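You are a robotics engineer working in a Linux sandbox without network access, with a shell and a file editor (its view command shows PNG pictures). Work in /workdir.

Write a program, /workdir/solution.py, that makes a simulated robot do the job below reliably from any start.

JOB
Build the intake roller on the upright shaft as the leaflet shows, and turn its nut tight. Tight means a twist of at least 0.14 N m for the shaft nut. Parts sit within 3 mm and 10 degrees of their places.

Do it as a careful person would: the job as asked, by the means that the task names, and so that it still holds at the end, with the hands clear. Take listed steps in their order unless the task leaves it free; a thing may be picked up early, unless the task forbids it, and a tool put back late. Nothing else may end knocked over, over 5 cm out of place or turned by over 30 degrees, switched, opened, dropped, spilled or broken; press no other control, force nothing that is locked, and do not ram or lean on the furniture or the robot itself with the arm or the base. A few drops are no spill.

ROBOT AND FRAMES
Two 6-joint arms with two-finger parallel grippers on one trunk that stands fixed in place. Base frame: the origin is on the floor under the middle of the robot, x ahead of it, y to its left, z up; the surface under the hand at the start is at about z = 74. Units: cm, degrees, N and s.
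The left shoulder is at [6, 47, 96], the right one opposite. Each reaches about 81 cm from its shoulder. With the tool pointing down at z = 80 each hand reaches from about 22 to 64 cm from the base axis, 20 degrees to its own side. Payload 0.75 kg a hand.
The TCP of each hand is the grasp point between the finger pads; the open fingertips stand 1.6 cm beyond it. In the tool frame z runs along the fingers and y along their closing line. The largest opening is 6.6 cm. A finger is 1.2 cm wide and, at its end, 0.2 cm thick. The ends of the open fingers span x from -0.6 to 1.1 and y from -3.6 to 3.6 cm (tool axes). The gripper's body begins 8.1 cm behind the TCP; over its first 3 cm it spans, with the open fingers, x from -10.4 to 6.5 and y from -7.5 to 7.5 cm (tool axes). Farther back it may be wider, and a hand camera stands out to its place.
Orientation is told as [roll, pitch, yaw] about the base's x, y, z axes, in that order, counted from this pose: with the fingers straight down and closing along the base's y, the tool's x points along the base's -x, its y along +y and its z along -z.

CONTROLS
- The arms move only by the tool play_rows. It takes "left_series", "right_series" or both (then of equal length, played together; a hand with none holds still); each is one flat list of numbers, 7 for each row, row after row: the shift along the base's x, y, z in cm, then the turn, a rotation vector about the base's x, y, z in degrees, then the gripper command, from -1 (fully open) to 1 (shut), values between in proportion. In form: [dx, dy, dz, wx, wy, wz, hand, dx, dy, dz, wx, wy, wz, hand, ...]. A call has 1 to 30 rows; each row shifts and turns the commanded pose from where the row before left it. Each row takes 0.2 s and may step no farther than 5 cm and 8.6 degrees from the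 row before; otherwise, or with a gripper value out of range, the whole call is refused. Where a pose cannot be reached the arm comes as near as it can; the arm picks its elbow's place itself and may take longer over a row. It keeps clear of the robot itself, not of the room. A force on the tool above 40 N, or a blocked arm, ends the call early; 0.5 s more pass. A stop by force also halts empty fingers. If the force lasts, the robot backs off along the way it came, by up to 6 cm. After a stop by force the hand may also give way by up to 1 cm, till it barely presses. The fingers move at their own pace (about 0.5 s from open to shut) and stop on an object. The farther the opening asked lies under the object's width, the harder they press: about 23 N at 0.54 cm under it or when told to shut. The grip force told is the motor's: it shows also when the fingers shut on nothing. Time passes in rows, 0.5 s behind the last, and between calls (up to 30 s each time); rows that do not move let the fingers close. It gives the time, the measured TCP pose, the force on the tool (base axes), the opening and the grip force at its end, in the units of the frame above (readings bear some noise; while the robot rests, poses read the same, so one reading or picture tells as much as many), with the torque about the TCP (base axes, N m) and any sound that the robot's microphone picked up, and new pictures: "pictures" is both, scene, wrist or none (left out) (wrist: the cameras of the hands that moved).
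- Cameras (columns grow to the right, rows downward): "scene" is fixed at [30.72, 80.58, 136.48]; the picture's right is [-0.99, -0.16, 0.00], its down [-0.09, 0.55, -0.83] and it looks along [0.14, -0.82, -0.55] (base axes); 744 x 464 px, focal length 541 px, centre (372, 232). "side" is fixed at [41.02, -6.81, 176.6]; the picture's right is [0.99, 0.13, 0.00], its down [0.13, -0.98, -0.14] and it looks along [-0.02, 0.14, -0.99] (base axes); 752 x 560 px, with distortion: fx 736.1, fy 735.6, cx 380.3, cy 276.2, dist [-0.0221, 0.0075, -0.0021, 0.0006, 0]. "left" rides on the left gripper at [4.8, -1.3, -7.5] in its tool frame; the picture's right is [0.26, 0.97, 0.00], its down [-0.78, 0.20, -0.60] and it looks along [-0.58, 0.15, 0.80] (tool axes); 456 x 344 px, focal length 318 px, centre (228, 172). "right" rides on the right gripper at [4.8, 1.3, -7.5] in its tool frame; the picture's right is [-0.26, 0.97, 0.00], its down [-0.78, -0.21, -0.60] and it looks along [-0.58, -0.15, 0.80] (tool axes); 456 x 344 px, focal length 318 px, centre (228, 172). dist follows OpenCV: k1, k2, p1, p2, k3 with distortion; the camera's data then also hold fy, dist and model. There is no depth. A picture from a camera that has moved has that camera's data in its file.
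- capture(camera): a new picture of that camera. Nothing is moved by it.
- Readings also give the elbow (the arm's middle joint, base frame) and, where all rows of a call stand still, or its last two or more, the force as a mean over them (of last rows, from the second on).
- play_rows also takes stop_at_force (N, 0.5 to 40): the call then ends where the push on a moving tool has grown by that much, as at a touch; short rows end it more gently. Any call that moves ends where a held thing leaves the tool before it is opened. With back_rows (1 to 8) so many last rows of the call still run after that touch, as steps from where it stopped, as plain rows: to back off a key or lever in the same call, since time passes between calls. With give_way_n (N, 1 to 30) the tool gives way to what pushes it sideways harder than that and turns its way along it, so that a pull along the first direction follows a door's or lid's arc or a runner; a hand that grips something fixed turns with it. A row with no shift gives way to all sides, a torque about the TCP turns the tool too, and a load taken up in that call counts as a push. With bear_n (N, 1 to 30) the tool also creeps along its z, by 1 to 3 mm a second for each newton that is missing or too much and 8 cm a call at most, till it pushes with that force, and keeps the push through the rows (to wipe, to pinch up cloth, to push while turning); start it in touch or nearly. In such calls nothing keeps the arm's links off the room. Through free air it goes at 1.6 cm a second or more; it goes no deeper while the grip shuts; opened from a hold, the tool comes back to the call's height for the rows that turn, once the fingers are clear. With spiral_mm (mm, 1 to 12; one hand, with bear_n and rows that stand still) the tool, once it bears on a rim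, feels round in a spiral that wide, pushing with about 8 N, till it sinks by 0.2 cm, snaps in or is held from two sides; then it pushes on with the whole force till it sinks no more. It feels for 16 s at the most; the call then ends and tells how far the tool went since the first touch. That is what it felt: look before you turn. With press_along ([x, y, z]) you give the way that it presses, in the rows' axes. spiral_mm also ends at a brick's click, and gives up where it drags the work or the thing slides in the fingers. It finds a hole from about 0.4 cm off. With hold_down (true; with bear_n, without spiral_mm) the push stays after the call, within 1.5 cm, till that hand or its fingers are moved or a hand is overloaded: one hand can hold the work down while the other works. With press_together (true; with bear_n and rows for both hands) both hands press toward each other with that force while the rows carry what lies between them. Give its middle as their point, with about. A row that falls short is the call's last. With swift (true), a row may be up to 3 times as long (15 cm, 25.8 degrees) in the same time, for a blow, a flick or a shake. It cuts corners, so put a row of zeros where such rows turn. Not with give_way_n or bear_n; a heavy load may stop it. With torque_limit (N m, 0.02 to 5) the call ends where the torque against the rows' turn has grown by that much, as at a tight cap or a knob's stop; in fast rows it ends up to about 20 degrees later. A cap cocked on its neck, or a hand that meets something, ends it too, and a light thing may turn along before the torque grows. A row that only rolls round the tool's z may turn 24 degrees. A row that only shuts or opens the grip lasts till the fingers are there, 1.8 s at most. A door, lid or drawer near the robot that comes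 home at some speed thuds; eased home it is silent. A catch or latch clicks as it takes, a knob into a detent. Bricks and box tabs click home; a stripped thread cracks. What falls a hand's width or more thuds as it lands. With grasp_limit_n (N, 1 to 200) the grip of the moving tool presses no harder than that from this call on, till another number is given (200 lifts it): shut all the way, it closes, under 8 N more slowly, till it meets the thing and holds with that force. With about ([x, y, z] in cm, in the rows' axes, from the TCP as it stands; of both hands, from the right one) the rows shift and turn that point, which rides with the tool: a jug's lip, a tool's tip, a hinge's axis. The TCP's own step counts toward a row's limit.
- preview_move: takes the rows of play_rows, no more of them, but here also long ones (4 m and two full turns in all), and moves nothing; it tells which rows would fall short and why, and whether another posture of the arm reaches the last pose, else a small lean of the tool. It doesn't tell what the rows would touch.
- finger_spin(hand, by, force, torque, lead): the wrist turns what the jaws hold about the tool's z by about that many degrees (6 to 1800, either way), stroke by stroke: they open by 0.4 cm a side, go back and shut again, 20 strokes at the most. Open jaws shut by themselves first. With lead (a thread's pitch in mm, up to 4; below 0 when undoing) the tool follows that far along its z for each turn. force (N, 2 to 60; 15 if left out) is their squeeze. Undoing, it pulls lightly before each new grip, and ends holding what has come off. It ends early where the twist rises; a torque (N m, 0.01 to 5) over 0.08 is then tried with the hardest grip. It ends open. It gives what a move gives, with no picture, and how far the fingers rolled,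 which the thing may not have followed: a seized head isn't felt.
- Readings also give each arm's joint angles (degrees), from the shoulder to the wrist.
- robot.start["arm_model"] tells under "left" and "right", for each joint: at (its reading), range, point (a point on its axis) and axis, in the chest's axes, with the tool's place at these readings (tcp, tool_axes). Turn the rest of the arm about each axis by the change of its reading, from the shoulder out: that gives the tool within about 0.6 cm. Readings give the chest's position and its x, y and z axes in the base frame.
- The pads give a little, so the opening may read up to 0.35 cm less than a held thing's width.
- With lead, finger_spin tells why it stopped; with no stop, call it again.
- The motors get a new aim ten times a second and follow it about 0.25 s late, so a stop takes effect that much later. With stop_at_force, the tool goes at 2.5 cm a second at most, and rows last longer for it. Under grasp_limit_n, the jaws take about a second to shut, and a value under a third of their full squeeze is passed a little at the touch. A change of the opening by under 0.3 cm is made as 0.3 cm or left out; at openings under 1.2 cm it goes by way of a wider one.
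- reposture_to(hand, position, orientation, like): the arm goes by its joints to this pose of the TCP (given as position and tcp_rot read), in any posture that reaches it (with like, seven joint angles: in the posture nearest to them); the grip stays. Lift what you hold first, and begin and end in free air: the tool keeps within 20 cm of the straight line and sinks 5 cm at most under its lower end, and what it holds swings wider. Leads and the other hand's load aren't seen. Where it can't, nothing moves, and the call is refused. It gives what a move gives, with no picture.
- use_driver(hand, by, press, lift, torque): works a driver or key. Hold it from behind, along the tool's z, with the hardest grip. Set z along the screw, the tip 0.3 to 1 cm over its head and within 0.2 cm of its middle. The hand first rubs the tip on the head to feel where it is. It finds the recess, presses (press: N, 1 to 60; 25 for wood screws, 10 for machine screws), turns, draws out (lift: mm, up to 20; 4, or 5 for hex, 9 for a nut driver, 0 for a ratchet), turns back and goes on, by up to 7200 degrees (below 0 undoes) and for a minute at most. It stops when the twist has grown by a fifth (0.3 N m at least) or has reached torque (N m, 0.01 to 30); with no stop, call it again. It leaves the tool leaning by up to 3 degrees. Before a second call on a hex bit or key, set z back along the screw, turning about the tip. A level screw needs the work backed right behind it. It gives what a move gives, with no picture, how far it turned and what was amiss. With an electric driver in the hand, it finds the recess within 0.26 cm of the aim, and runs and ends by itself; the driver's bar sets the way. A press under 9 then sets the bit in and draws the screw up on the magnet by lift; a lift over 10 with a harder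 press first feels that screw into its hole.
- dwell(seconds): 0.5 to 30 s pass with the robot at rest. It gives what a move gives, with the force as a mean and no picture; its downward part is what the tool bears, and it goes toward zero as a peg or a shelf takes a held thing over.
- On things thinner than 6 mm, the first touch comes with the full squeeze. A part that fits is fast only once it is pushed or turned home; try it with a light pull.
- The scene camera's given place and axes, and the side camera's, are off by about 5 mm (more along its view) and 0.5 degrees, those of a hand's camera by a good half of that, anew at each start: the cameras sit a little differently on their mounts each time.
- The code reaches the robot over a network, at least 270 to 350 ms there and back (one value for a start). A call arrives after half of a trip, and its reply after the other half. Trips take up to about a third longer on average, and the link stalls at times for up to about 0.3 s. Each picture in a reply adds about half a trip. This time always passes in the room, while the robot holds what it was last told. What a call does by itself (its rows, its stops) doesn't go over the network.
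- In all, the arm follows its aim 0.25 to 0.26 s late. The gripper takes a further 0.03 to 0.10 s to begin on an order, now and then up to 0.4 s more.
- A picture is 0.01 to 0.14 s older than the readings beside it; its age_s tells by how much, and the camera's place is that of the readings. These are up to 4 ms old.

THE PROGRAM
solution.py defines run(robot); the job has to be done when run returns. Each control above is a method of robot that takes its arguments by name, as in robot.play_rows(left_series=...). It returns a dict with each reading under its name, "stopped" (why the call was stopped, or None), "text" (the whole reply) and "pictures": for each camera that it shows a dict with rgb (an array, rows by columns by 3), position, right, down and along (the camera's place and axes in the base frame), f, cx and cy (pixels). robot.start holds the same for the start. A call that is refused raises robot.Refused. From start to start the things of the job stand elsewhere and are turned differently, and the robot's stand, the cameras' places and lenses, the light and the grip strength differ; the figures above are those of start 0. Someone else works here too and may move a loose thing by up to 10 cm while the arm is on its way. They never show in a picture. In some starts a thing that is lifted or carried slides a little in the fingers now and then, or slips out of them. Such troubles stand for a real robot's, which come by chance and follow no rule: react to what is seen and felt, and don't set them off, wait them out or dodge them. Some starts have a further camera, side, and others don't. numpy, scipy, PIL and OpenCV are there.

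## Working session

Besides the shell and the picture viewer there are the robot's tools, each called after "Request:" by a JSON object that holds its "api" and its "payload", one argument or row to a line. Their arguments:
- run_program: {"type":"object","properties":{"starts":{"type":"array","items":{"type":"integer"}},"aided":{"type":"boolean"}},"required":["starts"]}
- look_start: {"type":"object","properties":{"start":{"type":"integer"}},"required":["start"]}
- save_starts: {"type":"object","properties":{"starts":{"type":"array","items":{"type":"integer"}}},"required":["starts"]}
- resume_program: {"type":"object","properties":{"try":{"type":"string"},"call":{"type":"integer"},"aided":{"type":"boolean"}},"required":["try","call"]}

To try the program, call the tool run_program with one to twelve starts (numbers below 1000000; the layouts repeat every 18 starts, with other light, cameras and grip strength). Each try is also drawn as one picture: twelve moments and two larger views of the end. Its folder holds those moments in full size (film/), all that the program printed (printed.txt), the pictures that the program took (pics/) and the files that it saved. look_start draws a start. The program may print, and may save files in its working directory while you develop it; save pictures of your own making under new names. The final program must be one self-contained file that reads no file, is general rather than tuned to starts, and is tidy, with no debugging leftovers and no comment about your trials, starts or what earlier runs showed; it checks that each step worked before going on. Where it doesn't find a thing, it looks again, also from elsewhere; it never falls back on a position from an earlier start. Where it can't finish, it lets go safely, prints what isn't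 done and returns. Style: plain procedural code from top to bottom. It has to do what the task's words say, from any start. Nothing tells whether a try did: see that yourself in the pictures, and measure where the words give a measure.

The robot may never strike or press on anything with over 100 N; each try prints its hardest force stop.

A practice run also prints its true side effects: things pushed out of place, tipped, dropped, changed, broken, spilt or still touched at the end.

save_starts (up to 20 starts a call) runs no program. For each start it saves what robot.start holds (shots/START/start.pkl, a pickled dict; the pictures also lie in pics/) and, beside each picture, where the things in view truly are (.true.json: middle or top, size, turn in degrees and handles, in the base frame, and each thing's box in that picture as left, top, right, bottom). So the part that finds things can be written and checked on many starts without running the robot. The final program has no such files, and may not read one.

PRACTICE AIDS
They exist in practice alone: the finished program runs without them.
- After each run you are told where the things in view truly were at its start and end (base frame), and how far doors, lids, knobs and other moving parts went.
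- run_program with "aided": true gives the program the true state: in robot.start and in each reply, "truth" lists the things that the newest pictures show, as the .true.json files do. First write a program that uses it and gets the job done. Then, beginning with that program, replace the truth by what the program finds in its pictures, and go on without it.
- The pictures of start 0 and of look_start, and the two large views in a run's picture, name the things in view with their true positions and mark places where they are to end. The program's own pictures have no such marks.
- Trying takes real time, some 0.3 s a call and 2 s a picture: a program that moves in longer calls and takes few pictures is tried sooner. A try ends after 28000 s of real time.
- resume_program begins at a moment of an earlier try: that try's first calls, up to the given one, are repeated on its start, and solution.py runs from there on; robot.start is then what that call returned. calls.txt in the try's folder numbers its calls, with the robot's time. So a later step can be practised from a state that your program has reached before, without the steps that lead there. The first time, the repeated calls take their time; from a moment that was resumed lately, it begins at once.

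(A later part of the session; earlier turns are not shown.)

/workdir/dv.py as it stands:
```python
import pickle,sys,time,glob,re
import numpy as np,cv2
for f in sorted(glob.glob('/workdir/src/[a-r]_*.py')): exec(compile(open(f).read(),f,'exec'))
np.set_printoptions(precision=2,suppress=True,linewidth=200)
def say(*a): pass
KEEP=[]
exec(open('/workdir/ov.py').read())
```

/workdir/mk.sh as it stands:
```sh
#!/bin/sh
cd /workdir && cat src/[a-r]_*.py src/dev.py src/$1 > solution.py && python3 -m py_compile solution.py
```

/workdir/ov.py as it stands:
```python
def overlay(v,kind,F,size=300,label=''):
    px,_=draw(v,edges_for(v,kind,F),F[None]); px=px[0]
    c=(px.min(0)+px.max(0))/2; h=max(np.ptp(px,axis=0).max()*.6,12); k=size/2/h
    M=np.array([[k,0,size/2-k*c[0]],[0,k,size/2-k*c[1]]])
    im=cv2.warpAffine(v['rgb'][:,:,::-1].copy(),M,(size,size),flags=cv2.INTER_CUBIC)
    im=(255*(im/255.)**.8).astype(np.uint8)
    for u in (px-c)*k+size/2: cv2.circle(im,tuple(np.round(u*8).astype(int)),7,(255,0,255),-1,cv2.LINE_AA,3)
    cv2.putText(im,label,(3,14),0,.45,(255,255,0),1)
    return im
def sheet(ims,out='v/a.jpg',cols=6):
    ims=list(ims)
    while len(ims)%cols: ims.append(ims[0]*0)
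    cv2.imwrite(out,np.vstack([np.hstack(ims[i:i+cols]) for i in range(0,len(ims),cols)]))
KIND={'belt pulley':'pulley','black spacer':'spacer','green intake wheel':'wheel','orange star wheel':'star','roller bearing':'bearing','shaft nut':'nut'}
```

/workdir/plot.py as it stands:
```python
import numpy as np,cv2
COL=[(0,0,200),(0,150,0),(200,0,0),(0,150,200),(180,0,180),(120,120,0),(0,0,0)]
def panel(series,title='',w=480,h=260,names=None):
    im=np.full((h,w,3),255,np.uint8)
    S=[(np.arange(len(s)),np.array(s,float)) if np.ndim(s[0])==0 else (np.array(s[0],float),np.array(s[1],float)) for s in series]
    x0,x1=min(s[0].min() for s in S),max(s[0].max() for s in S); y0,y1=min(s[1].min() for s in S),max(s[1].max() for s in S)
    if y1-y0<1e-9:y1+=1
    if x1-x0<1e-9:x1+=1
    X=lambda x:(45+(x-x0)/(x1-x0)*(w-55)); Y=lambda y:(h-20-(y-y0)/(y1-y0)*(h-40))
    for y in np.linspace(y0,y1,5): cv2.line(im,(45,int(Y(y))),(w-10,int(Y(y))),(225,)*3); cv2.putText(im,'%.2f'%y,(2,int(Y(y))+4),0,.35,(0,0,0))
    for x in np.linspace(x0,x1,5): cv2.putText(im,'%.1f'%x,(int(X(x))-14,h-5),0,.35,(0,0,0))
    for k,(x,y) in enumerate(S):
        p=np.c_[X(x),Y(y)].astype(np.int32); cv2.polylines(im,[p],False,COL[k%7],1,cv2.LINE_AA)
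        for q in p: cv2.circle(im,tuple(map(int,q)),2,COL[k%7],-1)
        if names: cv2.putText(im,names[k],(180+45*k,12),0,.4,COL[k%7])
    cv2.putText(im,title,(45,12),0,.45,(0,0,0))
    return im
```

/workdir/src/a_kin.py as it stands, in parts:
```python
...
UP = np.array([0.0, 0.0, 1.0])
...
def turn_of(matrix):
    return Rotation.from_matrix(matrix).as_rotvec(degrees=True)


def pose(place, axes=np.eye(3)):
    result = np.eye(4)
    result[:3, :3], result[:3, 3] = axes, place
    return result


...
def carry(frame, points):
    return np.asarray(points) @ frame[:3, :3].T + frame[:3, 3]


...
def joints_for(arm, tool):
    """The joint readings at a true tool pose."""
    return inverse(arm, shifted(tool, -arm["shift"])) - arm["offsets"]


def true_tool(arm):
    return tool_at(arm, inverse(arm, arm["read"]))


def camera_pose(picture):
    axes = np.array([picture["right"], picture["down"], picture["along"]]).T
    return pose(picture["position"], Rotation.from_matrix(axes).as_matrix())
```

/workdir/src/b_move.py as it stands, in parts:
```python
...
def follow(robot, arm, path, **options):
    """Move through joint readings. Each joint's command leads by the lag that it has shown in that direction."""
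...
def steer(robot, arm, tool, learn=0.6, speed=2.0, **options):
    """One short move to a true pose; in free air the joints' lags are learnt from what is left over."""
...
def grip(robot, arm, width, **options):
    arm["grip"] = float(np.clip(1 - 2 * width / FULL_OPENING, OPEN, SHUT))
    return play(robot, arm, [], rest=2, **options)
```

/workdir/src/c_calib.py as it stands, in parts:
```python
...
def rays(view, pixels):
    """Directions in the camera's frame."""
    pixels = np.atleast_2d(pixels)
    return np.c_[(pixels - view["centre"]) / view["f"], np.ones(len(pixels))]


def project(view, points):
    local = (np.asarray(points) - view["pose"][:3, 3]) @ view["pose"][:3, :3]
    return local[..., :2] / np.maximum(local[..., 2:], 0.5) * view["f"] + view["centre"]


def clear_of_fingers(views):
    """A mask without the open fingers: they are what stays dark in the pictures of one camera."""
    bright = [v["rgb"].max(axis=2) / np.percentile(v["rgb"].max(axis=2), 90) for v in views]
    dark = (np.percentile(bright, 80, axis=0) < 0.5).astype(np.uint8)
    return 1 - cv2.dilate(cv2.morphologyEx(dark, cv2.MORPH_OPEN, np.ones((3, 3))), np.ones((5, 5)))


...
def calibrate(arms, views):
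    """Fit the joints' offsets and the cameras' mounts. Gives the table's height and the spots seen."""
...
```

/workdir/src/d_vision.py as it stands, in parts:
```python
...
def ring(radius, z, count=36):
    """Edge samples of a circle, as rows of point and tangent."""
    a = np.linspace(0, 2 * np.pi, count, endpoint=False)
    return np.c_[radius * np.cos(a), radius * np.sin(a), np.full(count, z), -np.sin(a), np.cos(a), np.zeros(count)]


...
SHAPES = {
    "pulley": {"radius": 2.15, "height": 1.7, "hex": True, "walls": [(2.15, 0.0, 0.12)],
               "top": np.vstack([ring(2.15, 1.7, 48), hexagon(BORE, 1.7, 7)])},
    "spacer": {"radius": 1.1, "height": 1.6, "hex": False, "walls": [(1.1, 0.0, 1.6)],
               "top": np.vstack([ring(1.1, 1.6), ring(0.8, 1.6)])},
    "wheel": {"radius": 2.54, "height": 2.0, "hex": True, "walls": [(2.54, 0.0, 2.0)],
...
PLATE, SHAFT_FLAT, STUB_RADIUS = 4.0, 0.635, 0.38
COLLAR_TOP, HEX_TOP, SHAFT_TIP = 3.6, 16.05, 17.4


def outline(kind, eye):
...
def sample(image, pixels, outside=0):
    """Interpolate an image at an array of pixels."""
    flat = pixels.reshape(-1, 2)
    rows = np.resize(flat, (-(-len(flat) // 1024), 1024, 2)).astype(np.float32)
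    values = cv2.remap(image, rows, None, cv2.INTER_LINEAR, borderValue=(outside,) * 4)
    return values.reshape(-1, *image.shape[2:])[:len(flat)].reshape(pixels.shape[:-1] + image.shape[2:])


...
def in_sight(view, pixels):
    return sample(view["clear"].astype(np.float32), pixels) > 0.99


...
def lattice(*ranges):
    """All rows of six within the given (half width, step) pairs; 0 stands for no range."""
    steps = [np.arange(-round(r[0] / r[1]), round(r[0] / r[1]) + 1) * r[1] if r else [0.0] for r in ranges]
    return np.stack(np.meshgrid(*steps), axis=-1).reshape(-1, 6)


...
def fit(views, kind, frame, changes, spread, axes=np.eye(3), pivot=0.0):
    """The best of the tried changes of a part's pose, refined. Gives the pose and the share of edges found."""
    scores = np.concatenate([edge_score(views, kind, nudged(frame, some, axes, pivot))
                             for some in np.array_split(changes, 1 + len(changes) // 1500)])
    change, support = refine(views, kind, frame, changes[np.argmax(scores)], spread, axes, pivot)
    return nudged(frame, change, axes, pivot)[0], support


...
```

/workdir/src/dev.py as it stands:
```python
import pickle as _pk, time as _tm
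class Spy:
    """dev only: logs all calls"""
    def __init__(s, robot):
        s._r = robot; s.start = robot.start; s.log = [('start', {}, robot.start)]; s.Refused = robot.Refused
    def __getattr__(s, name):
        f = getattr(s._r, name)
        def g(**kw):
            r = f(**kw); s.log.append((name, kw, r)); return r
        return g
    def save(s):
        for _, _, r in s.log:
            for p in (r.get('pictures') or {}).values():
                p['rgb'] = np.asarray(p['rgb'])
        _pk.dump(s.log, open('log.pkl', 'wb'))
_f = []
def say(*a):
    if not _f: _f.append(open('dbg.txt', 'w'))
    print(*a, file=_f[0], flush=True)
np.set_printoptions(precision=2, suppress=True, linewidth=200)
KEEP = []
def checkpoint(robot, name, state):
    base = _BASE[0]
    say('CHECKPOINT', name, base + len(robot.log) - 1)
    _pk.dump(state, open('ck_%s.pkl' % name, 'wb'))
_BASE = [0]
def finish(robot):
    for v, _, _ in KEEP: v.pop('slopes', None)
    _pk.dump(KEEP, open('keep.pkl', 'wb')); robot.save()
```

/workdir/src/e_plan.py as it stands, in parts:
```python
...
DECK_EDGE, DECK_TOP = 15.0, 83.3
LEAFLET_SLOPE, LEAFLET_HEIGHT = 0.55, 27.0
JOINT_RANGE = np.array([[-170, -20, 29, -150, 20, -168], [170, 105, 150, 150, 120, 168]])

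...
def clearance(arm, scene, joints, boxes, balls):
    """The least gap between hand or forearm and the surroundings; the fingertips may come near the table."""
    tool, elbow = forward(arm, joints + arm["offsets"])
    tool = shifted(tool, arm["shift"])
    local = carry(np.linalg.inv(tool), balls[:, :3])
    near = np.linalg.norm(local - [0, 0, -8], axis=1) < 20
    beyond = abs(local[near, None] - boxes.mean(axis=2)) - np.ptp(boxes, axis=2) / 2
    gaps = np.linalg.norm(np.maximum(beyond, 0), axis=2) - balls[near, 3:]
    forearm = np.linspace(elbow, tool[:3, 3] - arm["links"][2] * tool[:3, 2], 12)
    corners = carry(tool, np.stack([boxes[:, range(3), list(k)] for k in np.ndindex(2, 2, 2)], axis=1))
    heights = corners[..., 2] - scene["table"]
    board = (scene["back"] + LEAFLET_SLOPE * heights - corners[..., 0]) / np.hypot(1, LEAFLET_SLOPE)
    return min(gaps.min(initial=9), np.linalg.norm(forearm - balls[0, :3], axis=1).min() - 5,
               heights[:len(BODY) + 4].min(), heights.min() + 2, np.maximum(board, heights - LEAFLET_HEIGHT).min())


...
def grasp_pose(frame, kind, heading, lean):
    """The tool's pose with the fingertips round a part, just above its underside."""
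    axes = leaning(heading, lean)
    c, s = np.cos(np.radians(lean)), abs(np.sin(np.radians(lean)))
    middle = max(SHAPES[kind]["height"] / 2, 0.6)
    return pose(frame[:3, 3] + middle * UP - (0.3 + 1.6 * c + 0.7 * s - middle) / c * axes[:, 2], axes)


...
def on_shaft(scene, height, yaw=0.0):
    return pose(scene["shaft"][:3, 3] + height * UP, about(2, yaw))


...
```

```bash
cd /workdir
cat > src/t_e9.py <<'E'
def extra(r): return [l[:60] for l in r['text'].split('\n') if not l.startswith(('right', 'chest', 'left', 'time'))]
def tr(robot):
    t = {t['name']: t['yaw'] for t in robot.log[-1][2].get('truth', [])}
    return t.get('shaft nut', 0) - t.get('roller shaft', 0), t.get('roller shaft')
def twist(arm): return -arm['moment'] @ true_tool(arm)[:3, 2]
def run(robot):
    robot = Spy(robot); _BASE[0] = 462
    arms, scene, yaw, h = _pk.load(open('/workdir/runs/016_start12/ck_k23.pkl', 'rb'))
    arm = arms[0]; H = -44.3
    def tool_for(h, y=0, L=3): return grasp_pose(on_shaft(scene, h - .08), 'nut', H + y, L)
    try:
        follow(robot, arm, [joints_for(arm, tool_for(h + .3, 45 - 30 * s, 30 - 27 * s)) for s in np.linspace(0, 1, 8)])
        for rise in (.3, .1, 0): steer(robot, arm, tool_for(h + rise, 15))
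        checkpoint(robot, 'upright', (arms, scene, yaw, h))
        for force, step in ((12, 5), (18, 5), (23, 5), (23, 30), (200, 5), (200, 30)):
            grip(robot, arm, 0, grasp_limit_n=force)
            say('force', robot.log[-1][2]['left_gripper_force'], 'twist %.2f' % twist(arm), arm['width'])
            for y in np.arange(15 - step, -16, -step):
                ok = follow(robot, arm, [joints_for(arm, tool_for(h, y))], rest=0, pictures='wrist')
                r = robot.log[-1][2]
                say('   ', y, 'twist %.2f' % twist(arm), 'err', 10 * (tool_for(h, y) - true_tool(arm))[:3, 3], turn_of(tool_for(h, y)[:3, :3] @ true_tool(arm)[:3, :3].T)[2].round(1), arm['width'], tr(robot), extra(r))
                if not ok: return
            grip(robot, arm, 4.0)
            steer(robot, arm, tool_for(h, 15), learn=.3)
    finally:
        finish(robot)
E
./mk.sh t_e9.py
```

```text
(no output)
```

Request:
{"api": "resume_program", "payload": {
  "try": "016_start12",
  "call": 462,
  "aided": true
}}

```text
start 12: the program ran to its end; ended at 870 s after 48 calls; force stops 0; side effects: none; picture: runs/017_start12/film.png
truly, at the start (base frame, cm): belt pulley middle [35.7, 1.3, 74.8], turned -31.0 degrees; black spacer middle [57.8, -14.0, 74.8], turned -94.0 degrees; green intake wheel middle [42.0, 29.5, 75.0], turned -66.0 degrees; black spacer middle [55.8, 20.8, 74.8], turned 97.0 degrees; orange star wheel middle [30.9, 11.8, 74.7], turned -75.0 degrees; black spacer middle [50.6, 18.9, 74.8], turned -70.0 degrees; green intake wheel middle [29.0, 34.6, 75.0], turned 164.0 degrees; roller bearing middle [43.5, 18.2, 74.4], turned 5.0 degrees; shaft nut middle [39.0, -12.4, 74.7], turned 5.0 degrees; roller shaft middle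 [46.0, 8.0, 83.0], turned -90.0 degrees; output carrier middle [39.5, 46.0, 75.8], turned -50.0 degrees; cover nut middle [32.0, 50.0, 74.8], turned -90.0 degrees; worn wheel middle [43.0, -32.0, 75.7], turned -90.0 degrees; output bearing middle [40.0, 54.5, 74.5], turned -90.0 degrees
truly, at the end (base frame, cm): belt pulley middle [46.0, 8.0, 78.4], turned -34.0 degrees; black spacer middle [46.0, 8.0, 86.6], turned -50.0 degrees; green intake wheel middle [46.0, 8.0, 81.9], turned -95.0 degrees; black spacer middle [46.0, 8.0, 83.7], turned 85.0 degrees; orange star wheel middle [46.0, 8.0, 85.2], turned -96.0 degrees; green intake wheel middle [46.0, 8.0, 88.4], turned -94.0 degrees; roller bearing middle [46.0, 8.0, 89.9], turned -35.0 degrees; shaft nut middle [46.0, 8.0, 91.2], turned 58.0 degrees; roller shaft middle [46.0, 8.0, 83.0], turned -94.0 degrees; roller leaflet middle [72.2, 9.6, 87.3], turned -87.0 degrees; axle nut middle [47.0, -47.0, 82.4], turned -90.0 degrees; red fork leg middle [47.0, -49.2, 81.2], turned -89.0 degrees; worn wheel middle [43.0, -32.0, 75.7], turned -90.0 degrees; new wheel middle [47.0, -47.0, 78.9], turned -90.0 degrees; output carrier middle [39.5, 46.0, 75.8], turned -50.0 degrees
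```

```bash
cd /workdir && cat runs/017_start12/dbg.txt | grep -v steer | sed 's/  */ /g' | cut -c1-200 | head -60; python3 - <<'E'
import pickle
for s in (0,12):
    st=pickle.load(open(f'/workdir/shots/{s}/start.pkl','rb')); print([k for k in st if not k.startswith(('left','right'))])
E
```

```text
CHECKPOINT upright 466
force 9.5 twist -0.02 2.52
 10 twist 0.06 err [-0.71 -0.15 1.99] -0.6 2.55 (170.0, -94.0) []
 5 twist 0.09 err [-0.38 -0.4 1.18] -0.7 2.55 (170.0, -94.0) []
 0 twist 0.07 err [-0.26 -0.74 0.11] -0.7 2.53 (170.0, -94.0) []
 -5 twist 0.07 err [-0.02 -0.6 -0.69] -0.6 2.53 (170.0, -94.0) []
 -10 twist 0.10 err [-0.79 -0.45 -0.74] -0.6 2.53 (170.0, -94.0) []
 -15 twist 0.10 err [-0.35 -0.9 -0.47] -0.9 2.52 (170.0, -94.0) []
force 16.0 twist -0.02 2.5
 10 twist 0.06 err [-2.11 0.94 -1.09] -0.6 2.53 (169.0, -93.0) []
 5 twist 0.14 err [-0.88 -0.3 -1.03] -1.0 2.53 (170.0, -94.0) []
 0 twist 0.20 err [-0.55 -0.34 -0.95] -1.2 2.52 (167.0, -94.0) []
 -5 twist 0.10 err [-0.62 -0.29 -0.81] -0.9 2.5 (166.0, -94.0) []
 -10 twist 0.16 err [-0.99 0.35 -0.75] -0.9 2.5 (167.0, -94.0) []
 -15 twist 0.11 err [-0.65 0.09 -0.67] -1.3 2.5 (166.0, -94.0) []
force 19.9 twist -0.02 2.48
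 10 twist 0.20 err [-0.41 -0.45 -0.11] -1.4 2.48 (164.0, -94.0) []
 5 twist 0.20 err [-0.49 -0.49 -0.06] -1.7 2.48 (161.0, -95.0) []
 0 twist 0.13 err [-0.56 -0.54 0.03] -1.1 2.52 (161.0, -95.0) []
 -5 twist 0.19 err [-0.52 -0.59 0.1 ] -1.4 2.52 (160.0, -94.0) []
 -10 twist 0.14 err [-0.88 -0.15 0.38] -1.2 2.5 (160.0, -94.0) []
 -15 twist 0.15 err [-0.46 -0.89 0.51] -1.0 2.48 (160.0, -94.0) []
force 19.4 twist -0.01 2.48
 -15 twist 0.14 err [-0.67 -2.18 1.82] -0.9 2.45 (157.0, -94.0) []
force 33.4 twist 0.02 2.47
 10 twist 0.20 err [-3.02 1.44 -0.6 ] -1.5 2.47 (157.0, -93.0) []
 5 twist 0.25 err [-1.19 -0.19 -0.64] -1.7 2.47 (157.0, -95.0) []
 0 twist 0.29 err [ 0.54 -1.56 -0.47] -1.9 2.47 (154.0, -96.0) []
 -5 twist 0.27 err [ 0.18 -1.29 -0.61] -1.9 2.47 (151.0, -96.0) []
 -10 twist 0.29 err [ 0.12 -1.33 -0.53] -1.9 2.47 (151.0, -97.0) []
 -15 twist 0.19 err [-1.65 0.99 -0.39] -1.1 2.5 (151.0, -96.0) []
force 32.3 twist 0.02 2.45
 -15 twist 0.22 err [-0.46 -0.81 0.71] -1.4 2.5 (151.0, -95.0) []
['stopped', 'text', 'time', 'chest position', 'chest axes', 'pictures', 'arm_model']
['stopped', 'text', 'time', 'chest position', 'chest axes', 'pictures', 'arm_model']
```

```bash
cd /workdir
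cat > t12.py <<'E'
exec(open('dv.py').read())
def load(run):
    arms,views=pickle.load(open(f'runs/{run}/survey.pkl','rb'))
    for a in arms:
        a['shift']=np.zeros(3); own=[v for v in views if v['side']==a['side']]; a['clear']=clear_of_fingers(own)
        for v in own: v['clear']=a['clear']
    table,spots,m=calibrate(arms,views); return arms,views,table,spots
ims=[]
for run in ('006_start0','007_start12'):
    arms,views,table,spots=load(run)
    xs,ys=np.arange(80,10,-.15),np.arange(55,-55,-.15)
    P=np.stack([*np.meshgrid(xs,ys,indexing='ij'),np.full((len(xs),len(ys)),table+1.2)],-1)
    S=[];n=0
    for v in views:
        px=project(v,P); ok=in_sight(v,px); im=sample(v['rgb'].astype(np.float32),px); im[~ok]=np.nan; S.append(im); n=n+ok
    im=np.nan_to_num(np.nanmedian(S,axis=0))[:,:,::-1].astype(np.uint8).copy()
    c=cv2.applyColorMap((np.clip(n,0,8)*31).astype(np.uint8),cv2.COLORMAP_JET)
    for s in spots[spots[:,2]>table+2.5]: cv2.circle(c,(int((55-s[1])/.15),int((80-s[0])/.15)),2,(255,255,255),-1)
    hi=spots[(spots[:,2]>table+2.5)&(spots[:,0]>55)&(abs(spots[:,1]-8)<25)]
    print(len(hi),np.percentile(hi[:,0]-.55*(hi[:,2]-table),[0,2,10,30,50,90]))
    ims+=[im,c]
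sheet(ims,cols=2)
E
python3 t12.py 2>&1 | grep -v Warn
```

```text
  im=np.nan_to_num(np.nanmedian(S,axis=0))[:,:,::-1].astype(np.uint8).copy()
371 [55.41 61.8  62.15 62.51 63.28 64.87]
406 [52.99 60.81 61.46 62.08 62.43 62.95]
```

View /workdir/v/a.jpg

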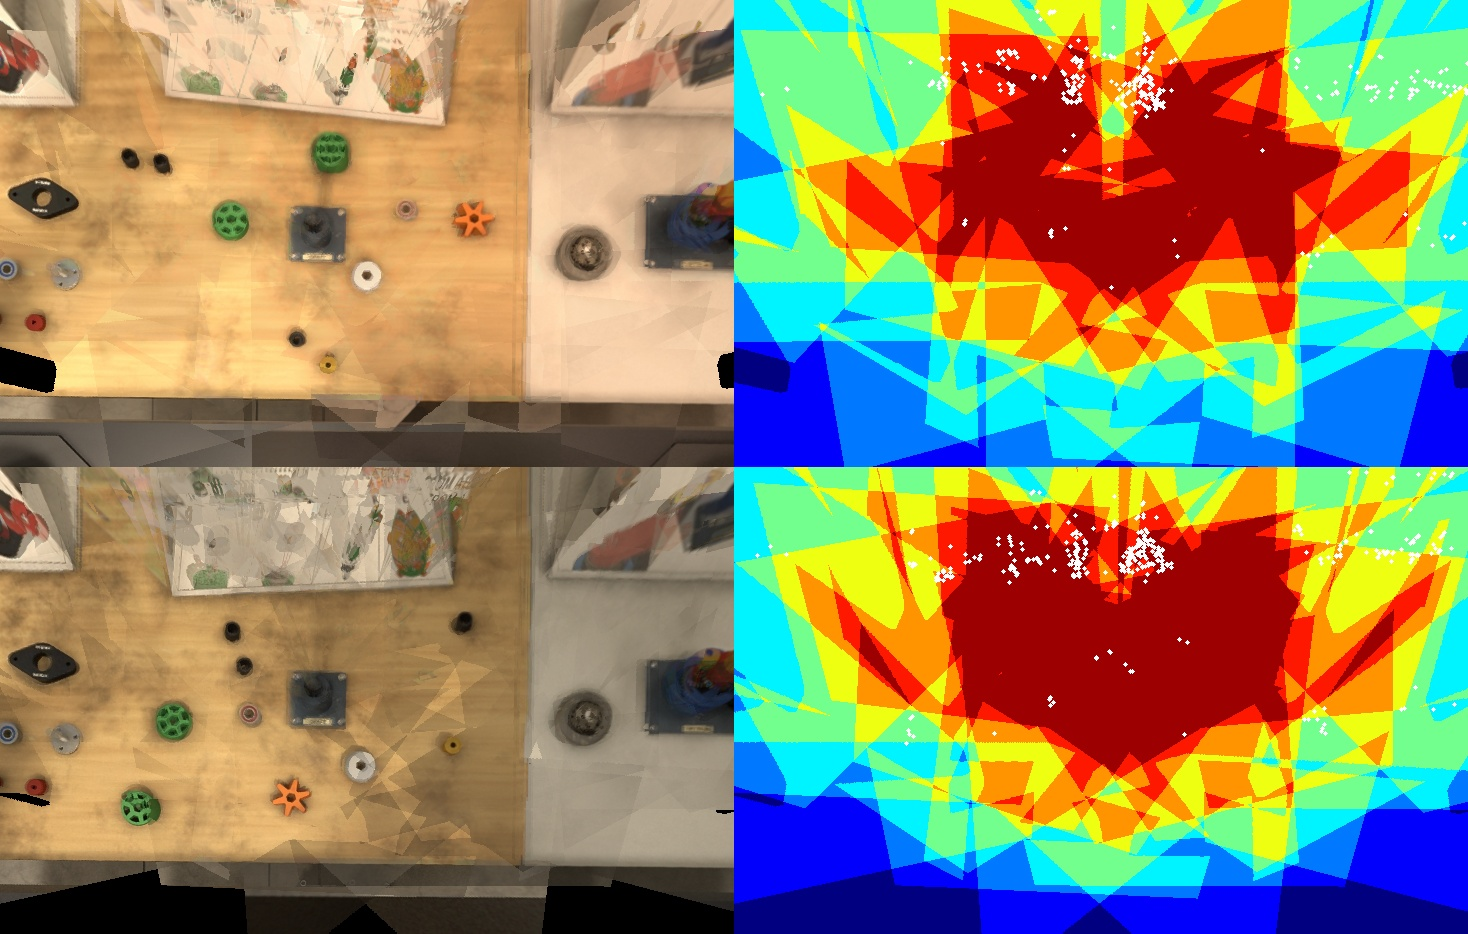

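```bash
cd /workdir && cat > t13.py <<'E'
exec(open('dv.py').read())
import json
from plot import *
FACE={'pulley':(1.0,1.9),'spacer':(.88,1.02),'wheel':(.85,1.1),'star':(.85,1.05),'bearing':(1.0,1.13),'nut':(.6,1.1)}
out={k:[] for k in list(FACE)+['wood','bearing2','plate']}; sups={k:[] for k in FACE}
for s in list(range(18))+list(range(20,40)):
    st=pickle.load(open(f'shots/{s}/start.pkl','rb'))
    for side in ('left','right'):
        p=st['pictures'][side]; f=glob.glob(f'shots/{s}/pics/*{side}.true.json')[0]
        d=json.load(open(f)); items=d if isinstance(d,list) else d.get('things',d)
        v={'rgb':np.asarray(p['rgb']),'f':p['f'],'centre':np.array([p['cx'],p['cy']])-.5,'pose':camera_pose(p),'clear':np.ones((344,456),np.uint8)}
        L=np.log(cv2.GaussianBlur(v['rgb'].astype(np.float32),(0,0),.7)+6); C=np.dstack([L[...,0]-L[...,1],L[...,2]-L[...,1],L[...,1]])
        sh=[t for t in items if t['name']=='roller shaft']
        flat=C.reshape(-1,3); w=flat[(flat[:,1]<np.percentile(flat[:,1],45))&(flat[:,2]>np.percentile(flat[:,2],25))]; wood=np.median(w,0)
        if len([t for t in items if t['name'] in KIND])<3: continue
        out['wood'].append(wood)
        for t in items:
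            if t['name'] not in KIND: continue
            k=KIND[t['name']]; b=t['box']
            if min(b[0],b[1])<3 or b[2]>452 or b[3]>250: continue
            r=v['pose'][:3,:3]@rays(v,[(b[0]+b[2])/2,(b[1]+b[3])/2])[0]; o=v['pose'][:3,3]; c=o+r*(t['centre'][2]-o[2])/r[2]
            F,sup=fit([v],k,pose([c[0],c[1],74]),lattice((.5,.1),(.5,.1),0,0,0,(30,10) if SHAPES[k]['hex'] else 0),[2,2,1.5,0,0,100]); sups[k].append(sup)
            if sup<.5: continue
            pts=np.vstack([ring(rr,SHAPES[k]['height'],16)[:,:3] for rr in FACE[k]])
            out[k].append(np.median(sample(C,project(v,carry(F,pts))),0)-wood)
for k,a in out.items():
    if len(a): print(k,len(a),*[np.percentile(np.array(a)[:,i],[0,10,50,90,100]) for i in range(3)], np.percentile(sups[k],[0,10,50]) if k in sups else '')
pickle.dump(out,open('col.pkl','wb'))
E
python3 t13.py
```

```text
Traceback (most recent call last):
  File "/workdir/t13.py", line 19, in <module>
    k=KIND[t['name']]; b=t['box']
                         ~^^^^^^^
KeyError: 'box'
```

```bash
cd /workdir && head -c 600 shots/0/pics/*left.true.json; echo; sed -i "s/t\['box'\]/[v_ for k_,v_ in t.items() if 'box' in k_ or 'pix' in k_][0]/" t13.py; python3 t13.py
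```

```text
{"time_s": 0.0, "things": [{"name": "belt pulley", "centre": [39.5, 0.5, 74.8], "size": [4.3, 4.3, 1.7], "yaw": -178.0, "tilt": 0, "foot_top_z": [74.0, 75.7], "box": [42, 29, 87, 72]}, {"name": "black spacer", "centre": [29.9, 10.8, 74.8], "size": [2.2, 2.2, 1.6], "yaw": 72.0, "tilt": 0, "foot_top_z": [74.0, 75.6]}, {"name": "green intake wheel", "centre": [47.5, 20.9, 75.0], "size": [5.1, 5.1, 2.0], "yaw": 156.0, "tilt": 0, "foot_top_z": [74.0, 76.0], "box": [201, 133, 239, 172]}, {"name": "black spacer", "centre": [56.9, 36.2, 74.8], "size": [2.2, 2.2, 1.6], "yaw": -22.0, "tilt": 0, "foot_toTraceback (most recent call last):
  File "/workdir/t13.py", line 19, in <module>
    k=KIND[t['name']]; b=[v_ for k_,v_ in t.items() if 'box' in k_ or 'pix' in k_][0]
                         ~~~~~~~~~~~~~~~~~~~~~~~~~~~~~~~~~~~~~~~~~~~~~~~~~~~~~~~~~^^^
IndexError: list index out of range
```

```bash
cd /workdir && sed -i "s/if t\['name'\] not in KIND: continue/if t['name'] not in KIND or 'box' not in t: continue/" t13.py; python3 t13.py
```

```text
pulley 23 [-0.2  -0.17 -0.16 -0.15 -0.14] [0.29 0.3  0.33 0.35 0.38] [-0.11  0.06  0.12  0.28  0.4 ] [0.78 0.87 0.94]
spacer 80 [-0.13 -0.09 -0.04 -0.01  0.  ] [0.03 0.06 0.14 0.25 0.29] [-1.35 -1.16 -1.01 -0.82 -0.63] [0.17 0.58 0.66]
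wheel 60 [-0.74 -0.73 -0.71 -0.69 -0.13] [-0.2  -0.19 -0.17 -0.15  0.2 ] [-1.1  -0.4  -0.09 -0.01  0.03] [0.11 0.47 0.84]
star 27 [0.35 0.35 0.36 0.37 0.37] [-0.36 -0.34 -0.32 -0.29 -0.26] [-0.47 -0.33 -0.26 -0.2  -0.17] [0.36 0.81 0.95]
bearing 23 [-0.01  0.01  0.08  0.25  0.41] [0.23 0.24 0.26 0.28 0.3 ] [-0.73 -0.54 -0.33 -0.27 -0.19] [0.36 0.66 0.81]
nut 27 [0.01 0.03 0.04 0.05 0.06] [-0.44 -0.42 -0.39 -0.36 -0.29] [-0.37 -0.34 -0.21 -0.06  0.15] [0.31 0.78 0.9 ]
wood 76 [0.12 0.17 0.2  0.24 0.33] [-0.51 -0.47 -0.43 -0.38 -0.33] [4.7  4.78 4.93 5.1  5.2 ] 
```

```bash
cd /workdir && cat > src/d_wfind.py <<'E'
# ---------------------------------------------------------------- finding things by their colour
# A tint is log(red / green), log(blue / green) and log(green), counted from those of the bare table.
# For each thing: the tint of its top, the spread of that tint, and the radii between which it shows.

LOOKS = {
    "wheel": ((-0.70, -0.17, -0.2), (0.18, 0.20, 0.60), (0.7, 2.4)),
    "star": ((0.37, -0.33, -0.3), (0.13, 0.20, 0.60), (0.7, 1.7)),
    "pulley": ((-0.16, 0.33, 0.1), (0.08, 0.11, 0.45), (0.9, 2.0)),
    "nut": ((0.04, -0.42, -0.25), (0.10, 0.15, 0.50), (0.5, 1.15)),
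    "spacer": ((-0.05, 0.15, -1.2), (0.15, 0.25, 0.35), (0.5, 1.0)),
    "bearing": ((0.08, 0.27, -0.25), (0.22, 0.11, 0.45), (0.75, 1.35)),
    "plate": ((-0.30, 0.52, -0.75), (0.14, 0.18, 0.50), (1.5, 3.9)),
    "table": ((0.0, 0.0, -0.1), (0.07, 0.11, 0.60), (0.0, 5.0)),
}
CELL = 0.2


def tints(rgb):
    red, green, blue = np.log(cv2.GaussianBlur(rgb.astype(np.float32), (0, 0), 0.7) + 6).transpose(2, 0, 1)
    return np.dstack([red - green, blue - green, green])


def table_tint(views):
    """The hue of the wooden table in the pictures of one camera: the commonest of the bright, warm ones."""
    found = np.vstack([tints(view["rgb"])[::4, ::4].reshape(-1, 3) for view in views])
    found = found[(found[:, 1] < np.percentile(found[:, 1], 40)) & (found[:, 2] > np.percentile(found[:, 2], 30))]
    return np.median(found[:, :2], axis=0)


def likeness(view, kind):
    """For each pixel, from 0 to 1, how much its colour is that of the thing."""
    if "tints" not in view:
        found = tints(view["rgb"]) - np.r_[view["wood"], 0].astype(np.float32)
        wooden = np.linalg.norm(found[..., :2], axis=2) < 0.1
        found[..., 2] -= np.percentile(found[..., 2][wooden] if wooden.mean() > 0.02 else found[..., 2], 60)
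        view["tints"] = found
    tint, spread, _ = LOOKS[kind]
    return np.exp(-0.5 * (((view["tints"] - tint) / spread) ** 2).sum(axis=2)).astype(np.float32)


def ring_mean(image, weight, inner, outer):
    steps = np.arange(-int(outer / CELL), int(outer / CELL) + 1) * CELL
    radii = np.hypot(steps[:, None], steps)
    mask = ((radii >= inner) & (radii <= outer)).astype(np.float32)
    total, count = (cv2.filter2D(layer, -1, mask / mask.sum(), borderType=cv2.BORDER_CONSTANT)
                    for layer in (image * weight, weight))
    return total / np.maximum(count, 0.7)


def colour_map(views, kind, middle, size, height):
    """A level grid round the middle, how much each cell looks like the thing, and whether it was seen."""
    xs, ys = (np.arange(c - half, c + half, CELL) for c, half in zip(middle, size))
    grid = np.stack([*np.meshgrid(xs, ys, indexing="ij"), np.full((len(xs), len(ys)), height)], axis=-1)
    total, count = np.zeros((2, len(xs), len(ys)), np.float32)
    for view in views:
        pixels = project(view, grid)
        weight = in_sight(view, pixels) * (20 / np.linalg.norm(grid - view["pose"][:3, 3], axis=2)) ** 2
        total += weight * sample(likeness(view, kind), pixels)
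        count += weight
    return grid, total / (count + 1e-6), (count > 0).astype(np.float32)


def blobs(views, kind, middle, size, table):
    """The (score, place) of patches with a thing's colour and size, the best first."""
    radius, height = (PLATE + 0.6, 0.6) if kind == "plate" else (SHAPES[kind]["radius"], SHAPES[kind]["height"])
    grid, like, seen = colour_map(views, kind, middle, size, table + height)
    score = ring_mean(like, seen, *LOOKS[kind][2]) - ring_mean(like, seen, radius + 0.4, radius + 1.4)
    width = 2 * int(radius / CELL) + 1
    peaks = (score > 0.15) & (score == cv2.dilate(score, np.ones((width, width))))
    return sorted(((s, np.r_[p[:2], table]) for s, p in zip(score[peaks], grid[peaks])), key=lambda b: -b[0])[:8]


def nearest_views(views, point, count=6):
    showing = [view for view in views if in_sight(view, project(view, [point + UP]))[0]]
    return sorted(showing, key=lambda view: np.linalg.norm(view["pose"][:3, 3] - point))[:count]


def fit_standing(views, kind, place, reach=0.4):
    """The pose of a part that stands on the table near a place, and the share of its edges found."""
    tries = lattice((reach, 0.08), (reach, 0.08), 0, 0, 0, (30, 6) if SHAPES[kind]["hex"] else 0)
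    return fit(views, kind, pose(place), tries, [2, 2, 0.08, 0, 0, 100])


def is_taken(scene, place, but=None):
    """Whether the stand or a known part is at a place on the table."""
    return (abs(place - scene["shaft"][:3, 3])[:2].max() < PLATE + 0.5 or place[0] > leaflet_foot(scene, place[1])
            or any(np.linalg.norm((place - part["frame"][:3, 3])[:2]) < SHAPES[part["kind"]]["radius"] + 0.6
                   for part in scene["loose"] if part is not but))


def leaflet_foot(scene, y):
    return scene["back"][0] + scene["back"][1] * np.clip(y - scene["shaft"][1, 3], -25, 25)


def find_leaflet(scene, spots):
    """The foot of the leaflet behind the shaft, as its x there and its slope along y."""
    x, y, z = (spots - scene["shaft"][:3, 3]).T
    foot = spots[:, 0] - LEAFLET_SLOPE * z
    behind = (z > 2.5) & (x > 10) & (abs(y) < 22)
    if behind.sum() < 15:
        return np.array([scene["shaft"][0, 3] + 16, 0.0])
    line = least_squares(lambda p: np.r_[p[0] + p[1] * y[behind] - foot[behind], 5 * p[1]],
                         [np.median(foot[behind]), 0], loss="cauchy", f_scale=0.5).x
    return line - [0.4, 0]


def find_stand(views, table):
    """The pose of the shaft's stand: the blue plate that has the shaft rising from its middle."""
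    found = []
    for score, place in blobs(views, "plate", (42, 0), (24, 42), table)[:3]:
        near = nearest_views(views, place, 10)
        frame, support = fit(near, "plate", pose(place), lattice((0.8, 0.1), (0.8, 0.1), 0, 0, 0, 0), [2, 2, 0.05, 0, 0, 0])
        say('plate', round(score, 2), frame[:3, 3], round(support, 2))
        found.append((score * support, frame))
    if not found or max(rate for rate, _ in found) < 0.1:
        return None
    return max(found, key=lambda f: f[0])[1]


def find_parts(views, scene, kind, middle, size):
    """The parts of a kind that stand in the given area and are not yet known, the surest first."""
    found = []
    for score, place in blobs(views, kind, middle, size, scene["table"]):
        if not is_taken(scene, place):
            frame, support = fit_standing(nearest_views(views, place), kind, place)
            say('  blob', kind, round(score, 2), frame[:3, 3], round(support, 2))
            if support > 0.4:
                found.append((score * support, {"kind": kind, "frame": frame}))
    return [part for _, part in sorted(found, key=lambda f: -f[0])]


E
python3 - <<'E'
s=open('/workdir/src/e_plan.py').read()
s=s.replace('board = (scene["back"] + LEAFLET_SLOPE','board = (leaflet_foot(scene, corners[..., 1]) + LEAFLET_SLOPE')
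s=s.replace('LEAFLET_SLOPE, LEAFLET_HEIGHT = 0.55, 27.0\n','')
open('/workdir/src/e_plan.py','w').write(s)
s=open('/workdir/src/d_vision.py').read()
s=s.replace('COLLAR_TOP, HEX_TOP, SHAFT_TIP = 3.6, 16.05, 17.4\n','COLLAR_TOP, HEX_TOP, SHAFT_TIP = 3.6, 16.05, 17.4\nLEAFLET_SLOPE, LEAFLET_HEIGHT = 0.55, 27.0\n')
open('/workdir/src/d_vision.py','w').write(s)
E
cat > t14.py <<'E'
exec(open('dv.py').read())
say=print
def load(run):
    arms,views=pickle.load(open(f'runs/{run}/survey.pkl','rb'))
    for a in arms:
        a['shift']=np.zeros(3); own=[v for v in views if v['side']==a['side']]; a['clear']=clear_of_fingers(own); a['wood']=table_tint(own)
        for v in own: v['clear']=a['clear']; v['wood']=a['wood']
    table,spots,m=calibrate(arms,views); return arms,views,table,spots
ims=[]
for run in sys.argv[1:]:
    arms,views,table,spots=load(run); t0=time.time()
    F=find_stand(views,table); sc={'table':table,'shaft':F,'loose':[],'stack':[]}; sc['back']=find_leaflet(sc,spots); print(sc['back'],[a['wood'] for a in arms])
    vs=nearest_views(views,F[:3,3]); ims+=[overlay(v,'plate',F) for v in vs]
    print('plate tint',np.median([np.median(sample(v['tints'],project(v,carry(F,ring(3.,.6)[:,:3]))),0) for v in vs],0))
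    for k,n in (('wheel',2),('star',1),('pulley',1),('nut',1),('spacer',3),('bearing',1)):
        sc['loose']+=find_parts(views,sc,k,F[:2,3],(27,48))[:n]
    print(time.time()-t0)
sheet(ims)
E
python3 t14.py 006_start0 007_start12
```

```text
plate 0.53 [45.23  7.54 74.25] 0.48
[63.47  0.1 ] [array([ 0.24, -0.47], dtype=float32), array([ 0.33, -0.51], dtype=float32)]
plate tint [-0.22  0.4  -0.59]
  blob wheel 0.64 [46.84 20.41 74.2 ] 0.89
  blob wheel 0.62 [57.22  5.42 74.13] 0.87
  blob star 0.75 [ 47.27 -16.05  74.05] 0.96
  blob pulley 0.71 [38.64  0.07 74.1 ] 0.94
  blob pulley 0.54 [38.92 45.27 74.15] 0.42
  blob pulley 0.37 [18.89 53.39 74.18] 0.32
  blob pulley 0.37 [66.09 49.91 74.15] 0.33
  blob pulley 0.35 [18.74 50.36 74.18] 0.3
  blob nut 0.7 [25.32  5.86 74.18] 0.92
  blob spacer 0.54 [ 18.67 -31.83  74.18] 0.09
  blob spacer 0.5 [29.18 10.52 74.21] 0.74
  blob spacer 0.49 [55.71 30.87 74.27] 0.69
  blob spacer 0.48 [ 18.72 -34.99  74.18] 0.12
  blob spacer 0.48 [56.52 35.63 74.25] 0.7
  blob spacer 0.42 [19.24 17.4  74.16] 0.25
  blob spacer 0.41 [ 19.06 -11.45  74.2 ] 0.22
  blob bearing 0.67 [48.91 -5.86 74.12] 0.83
  blob bearing 0.47 [19.66 55.11 74.18] 0.25
  blob bearing 0.35 [19.59 48.95 74.18] 0.25
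  blob bearing 0.29 [38.6  46.4  74.14] 0.34
  blob bearing 0.29 [39.8  46.23 74.22] 0.38
  blob bearing 0.24 [65.3  45.64 74.2 ] 0.34
5.823853015899658
plate 0.57 [45.61  7.58 74.14] 0.51
[61.75 -0.05] [array([ 0.23, -0.46], dtype=float32), array([ 0.23, -0.45], dtype=float32)]
plate tint [-0.24  0.43 -0.64]
  blob wheel 0.66 [41.78 29.   74.16] 0.91
  blob wheel 0.62 [28.86 34.3  74.15] 0.95
  blob star 0.66 [30.47 11.42 74.07] 0.95
  blob pulley 0.85 [35.19  0.91 74.05] 0.94
  blob pulley 0.56 [39.26 45.19 74.07] 0.44
  blob pulley 0.42 [19.09 54.02 74.1 ] 0.28
  blob nut 0.86 [ 38.35 -12.88  74.05] 0.9
  blob spacer 0.51 [55.49 20.19 74.15] 0.8
  blob spacer 0.5 [50.24 18.4  74.15] 0.74
  blob spacer 0.45 [ 57.1  -14.63  74.11] 0.62
  blob spacer 0.39 [19.91 32.56 74.11] 0.53
  blob spacer 0.36 [51.19 52.53 74.05] 0.29
  blob spacer 0.35 [ 19.04 -38.59  74.11] 0.09
  blob spacer 0.33 [20.02 34.4  74.11] 0.33
  blob bearing 0.54 [43.16 17.76 74.11] 0.85
  blob bearing 0.4 [19.76 54.39 74.11] 0.16
  blob bearing 0.32 [19.63 31.02 74.11] 0.31
  blob bearing 0.28 [20.16 50.15 74.11] 0.31
  blob bearing 0.27 [38.29 45.98 74.1 ] 0.33
4.96253776550293
```

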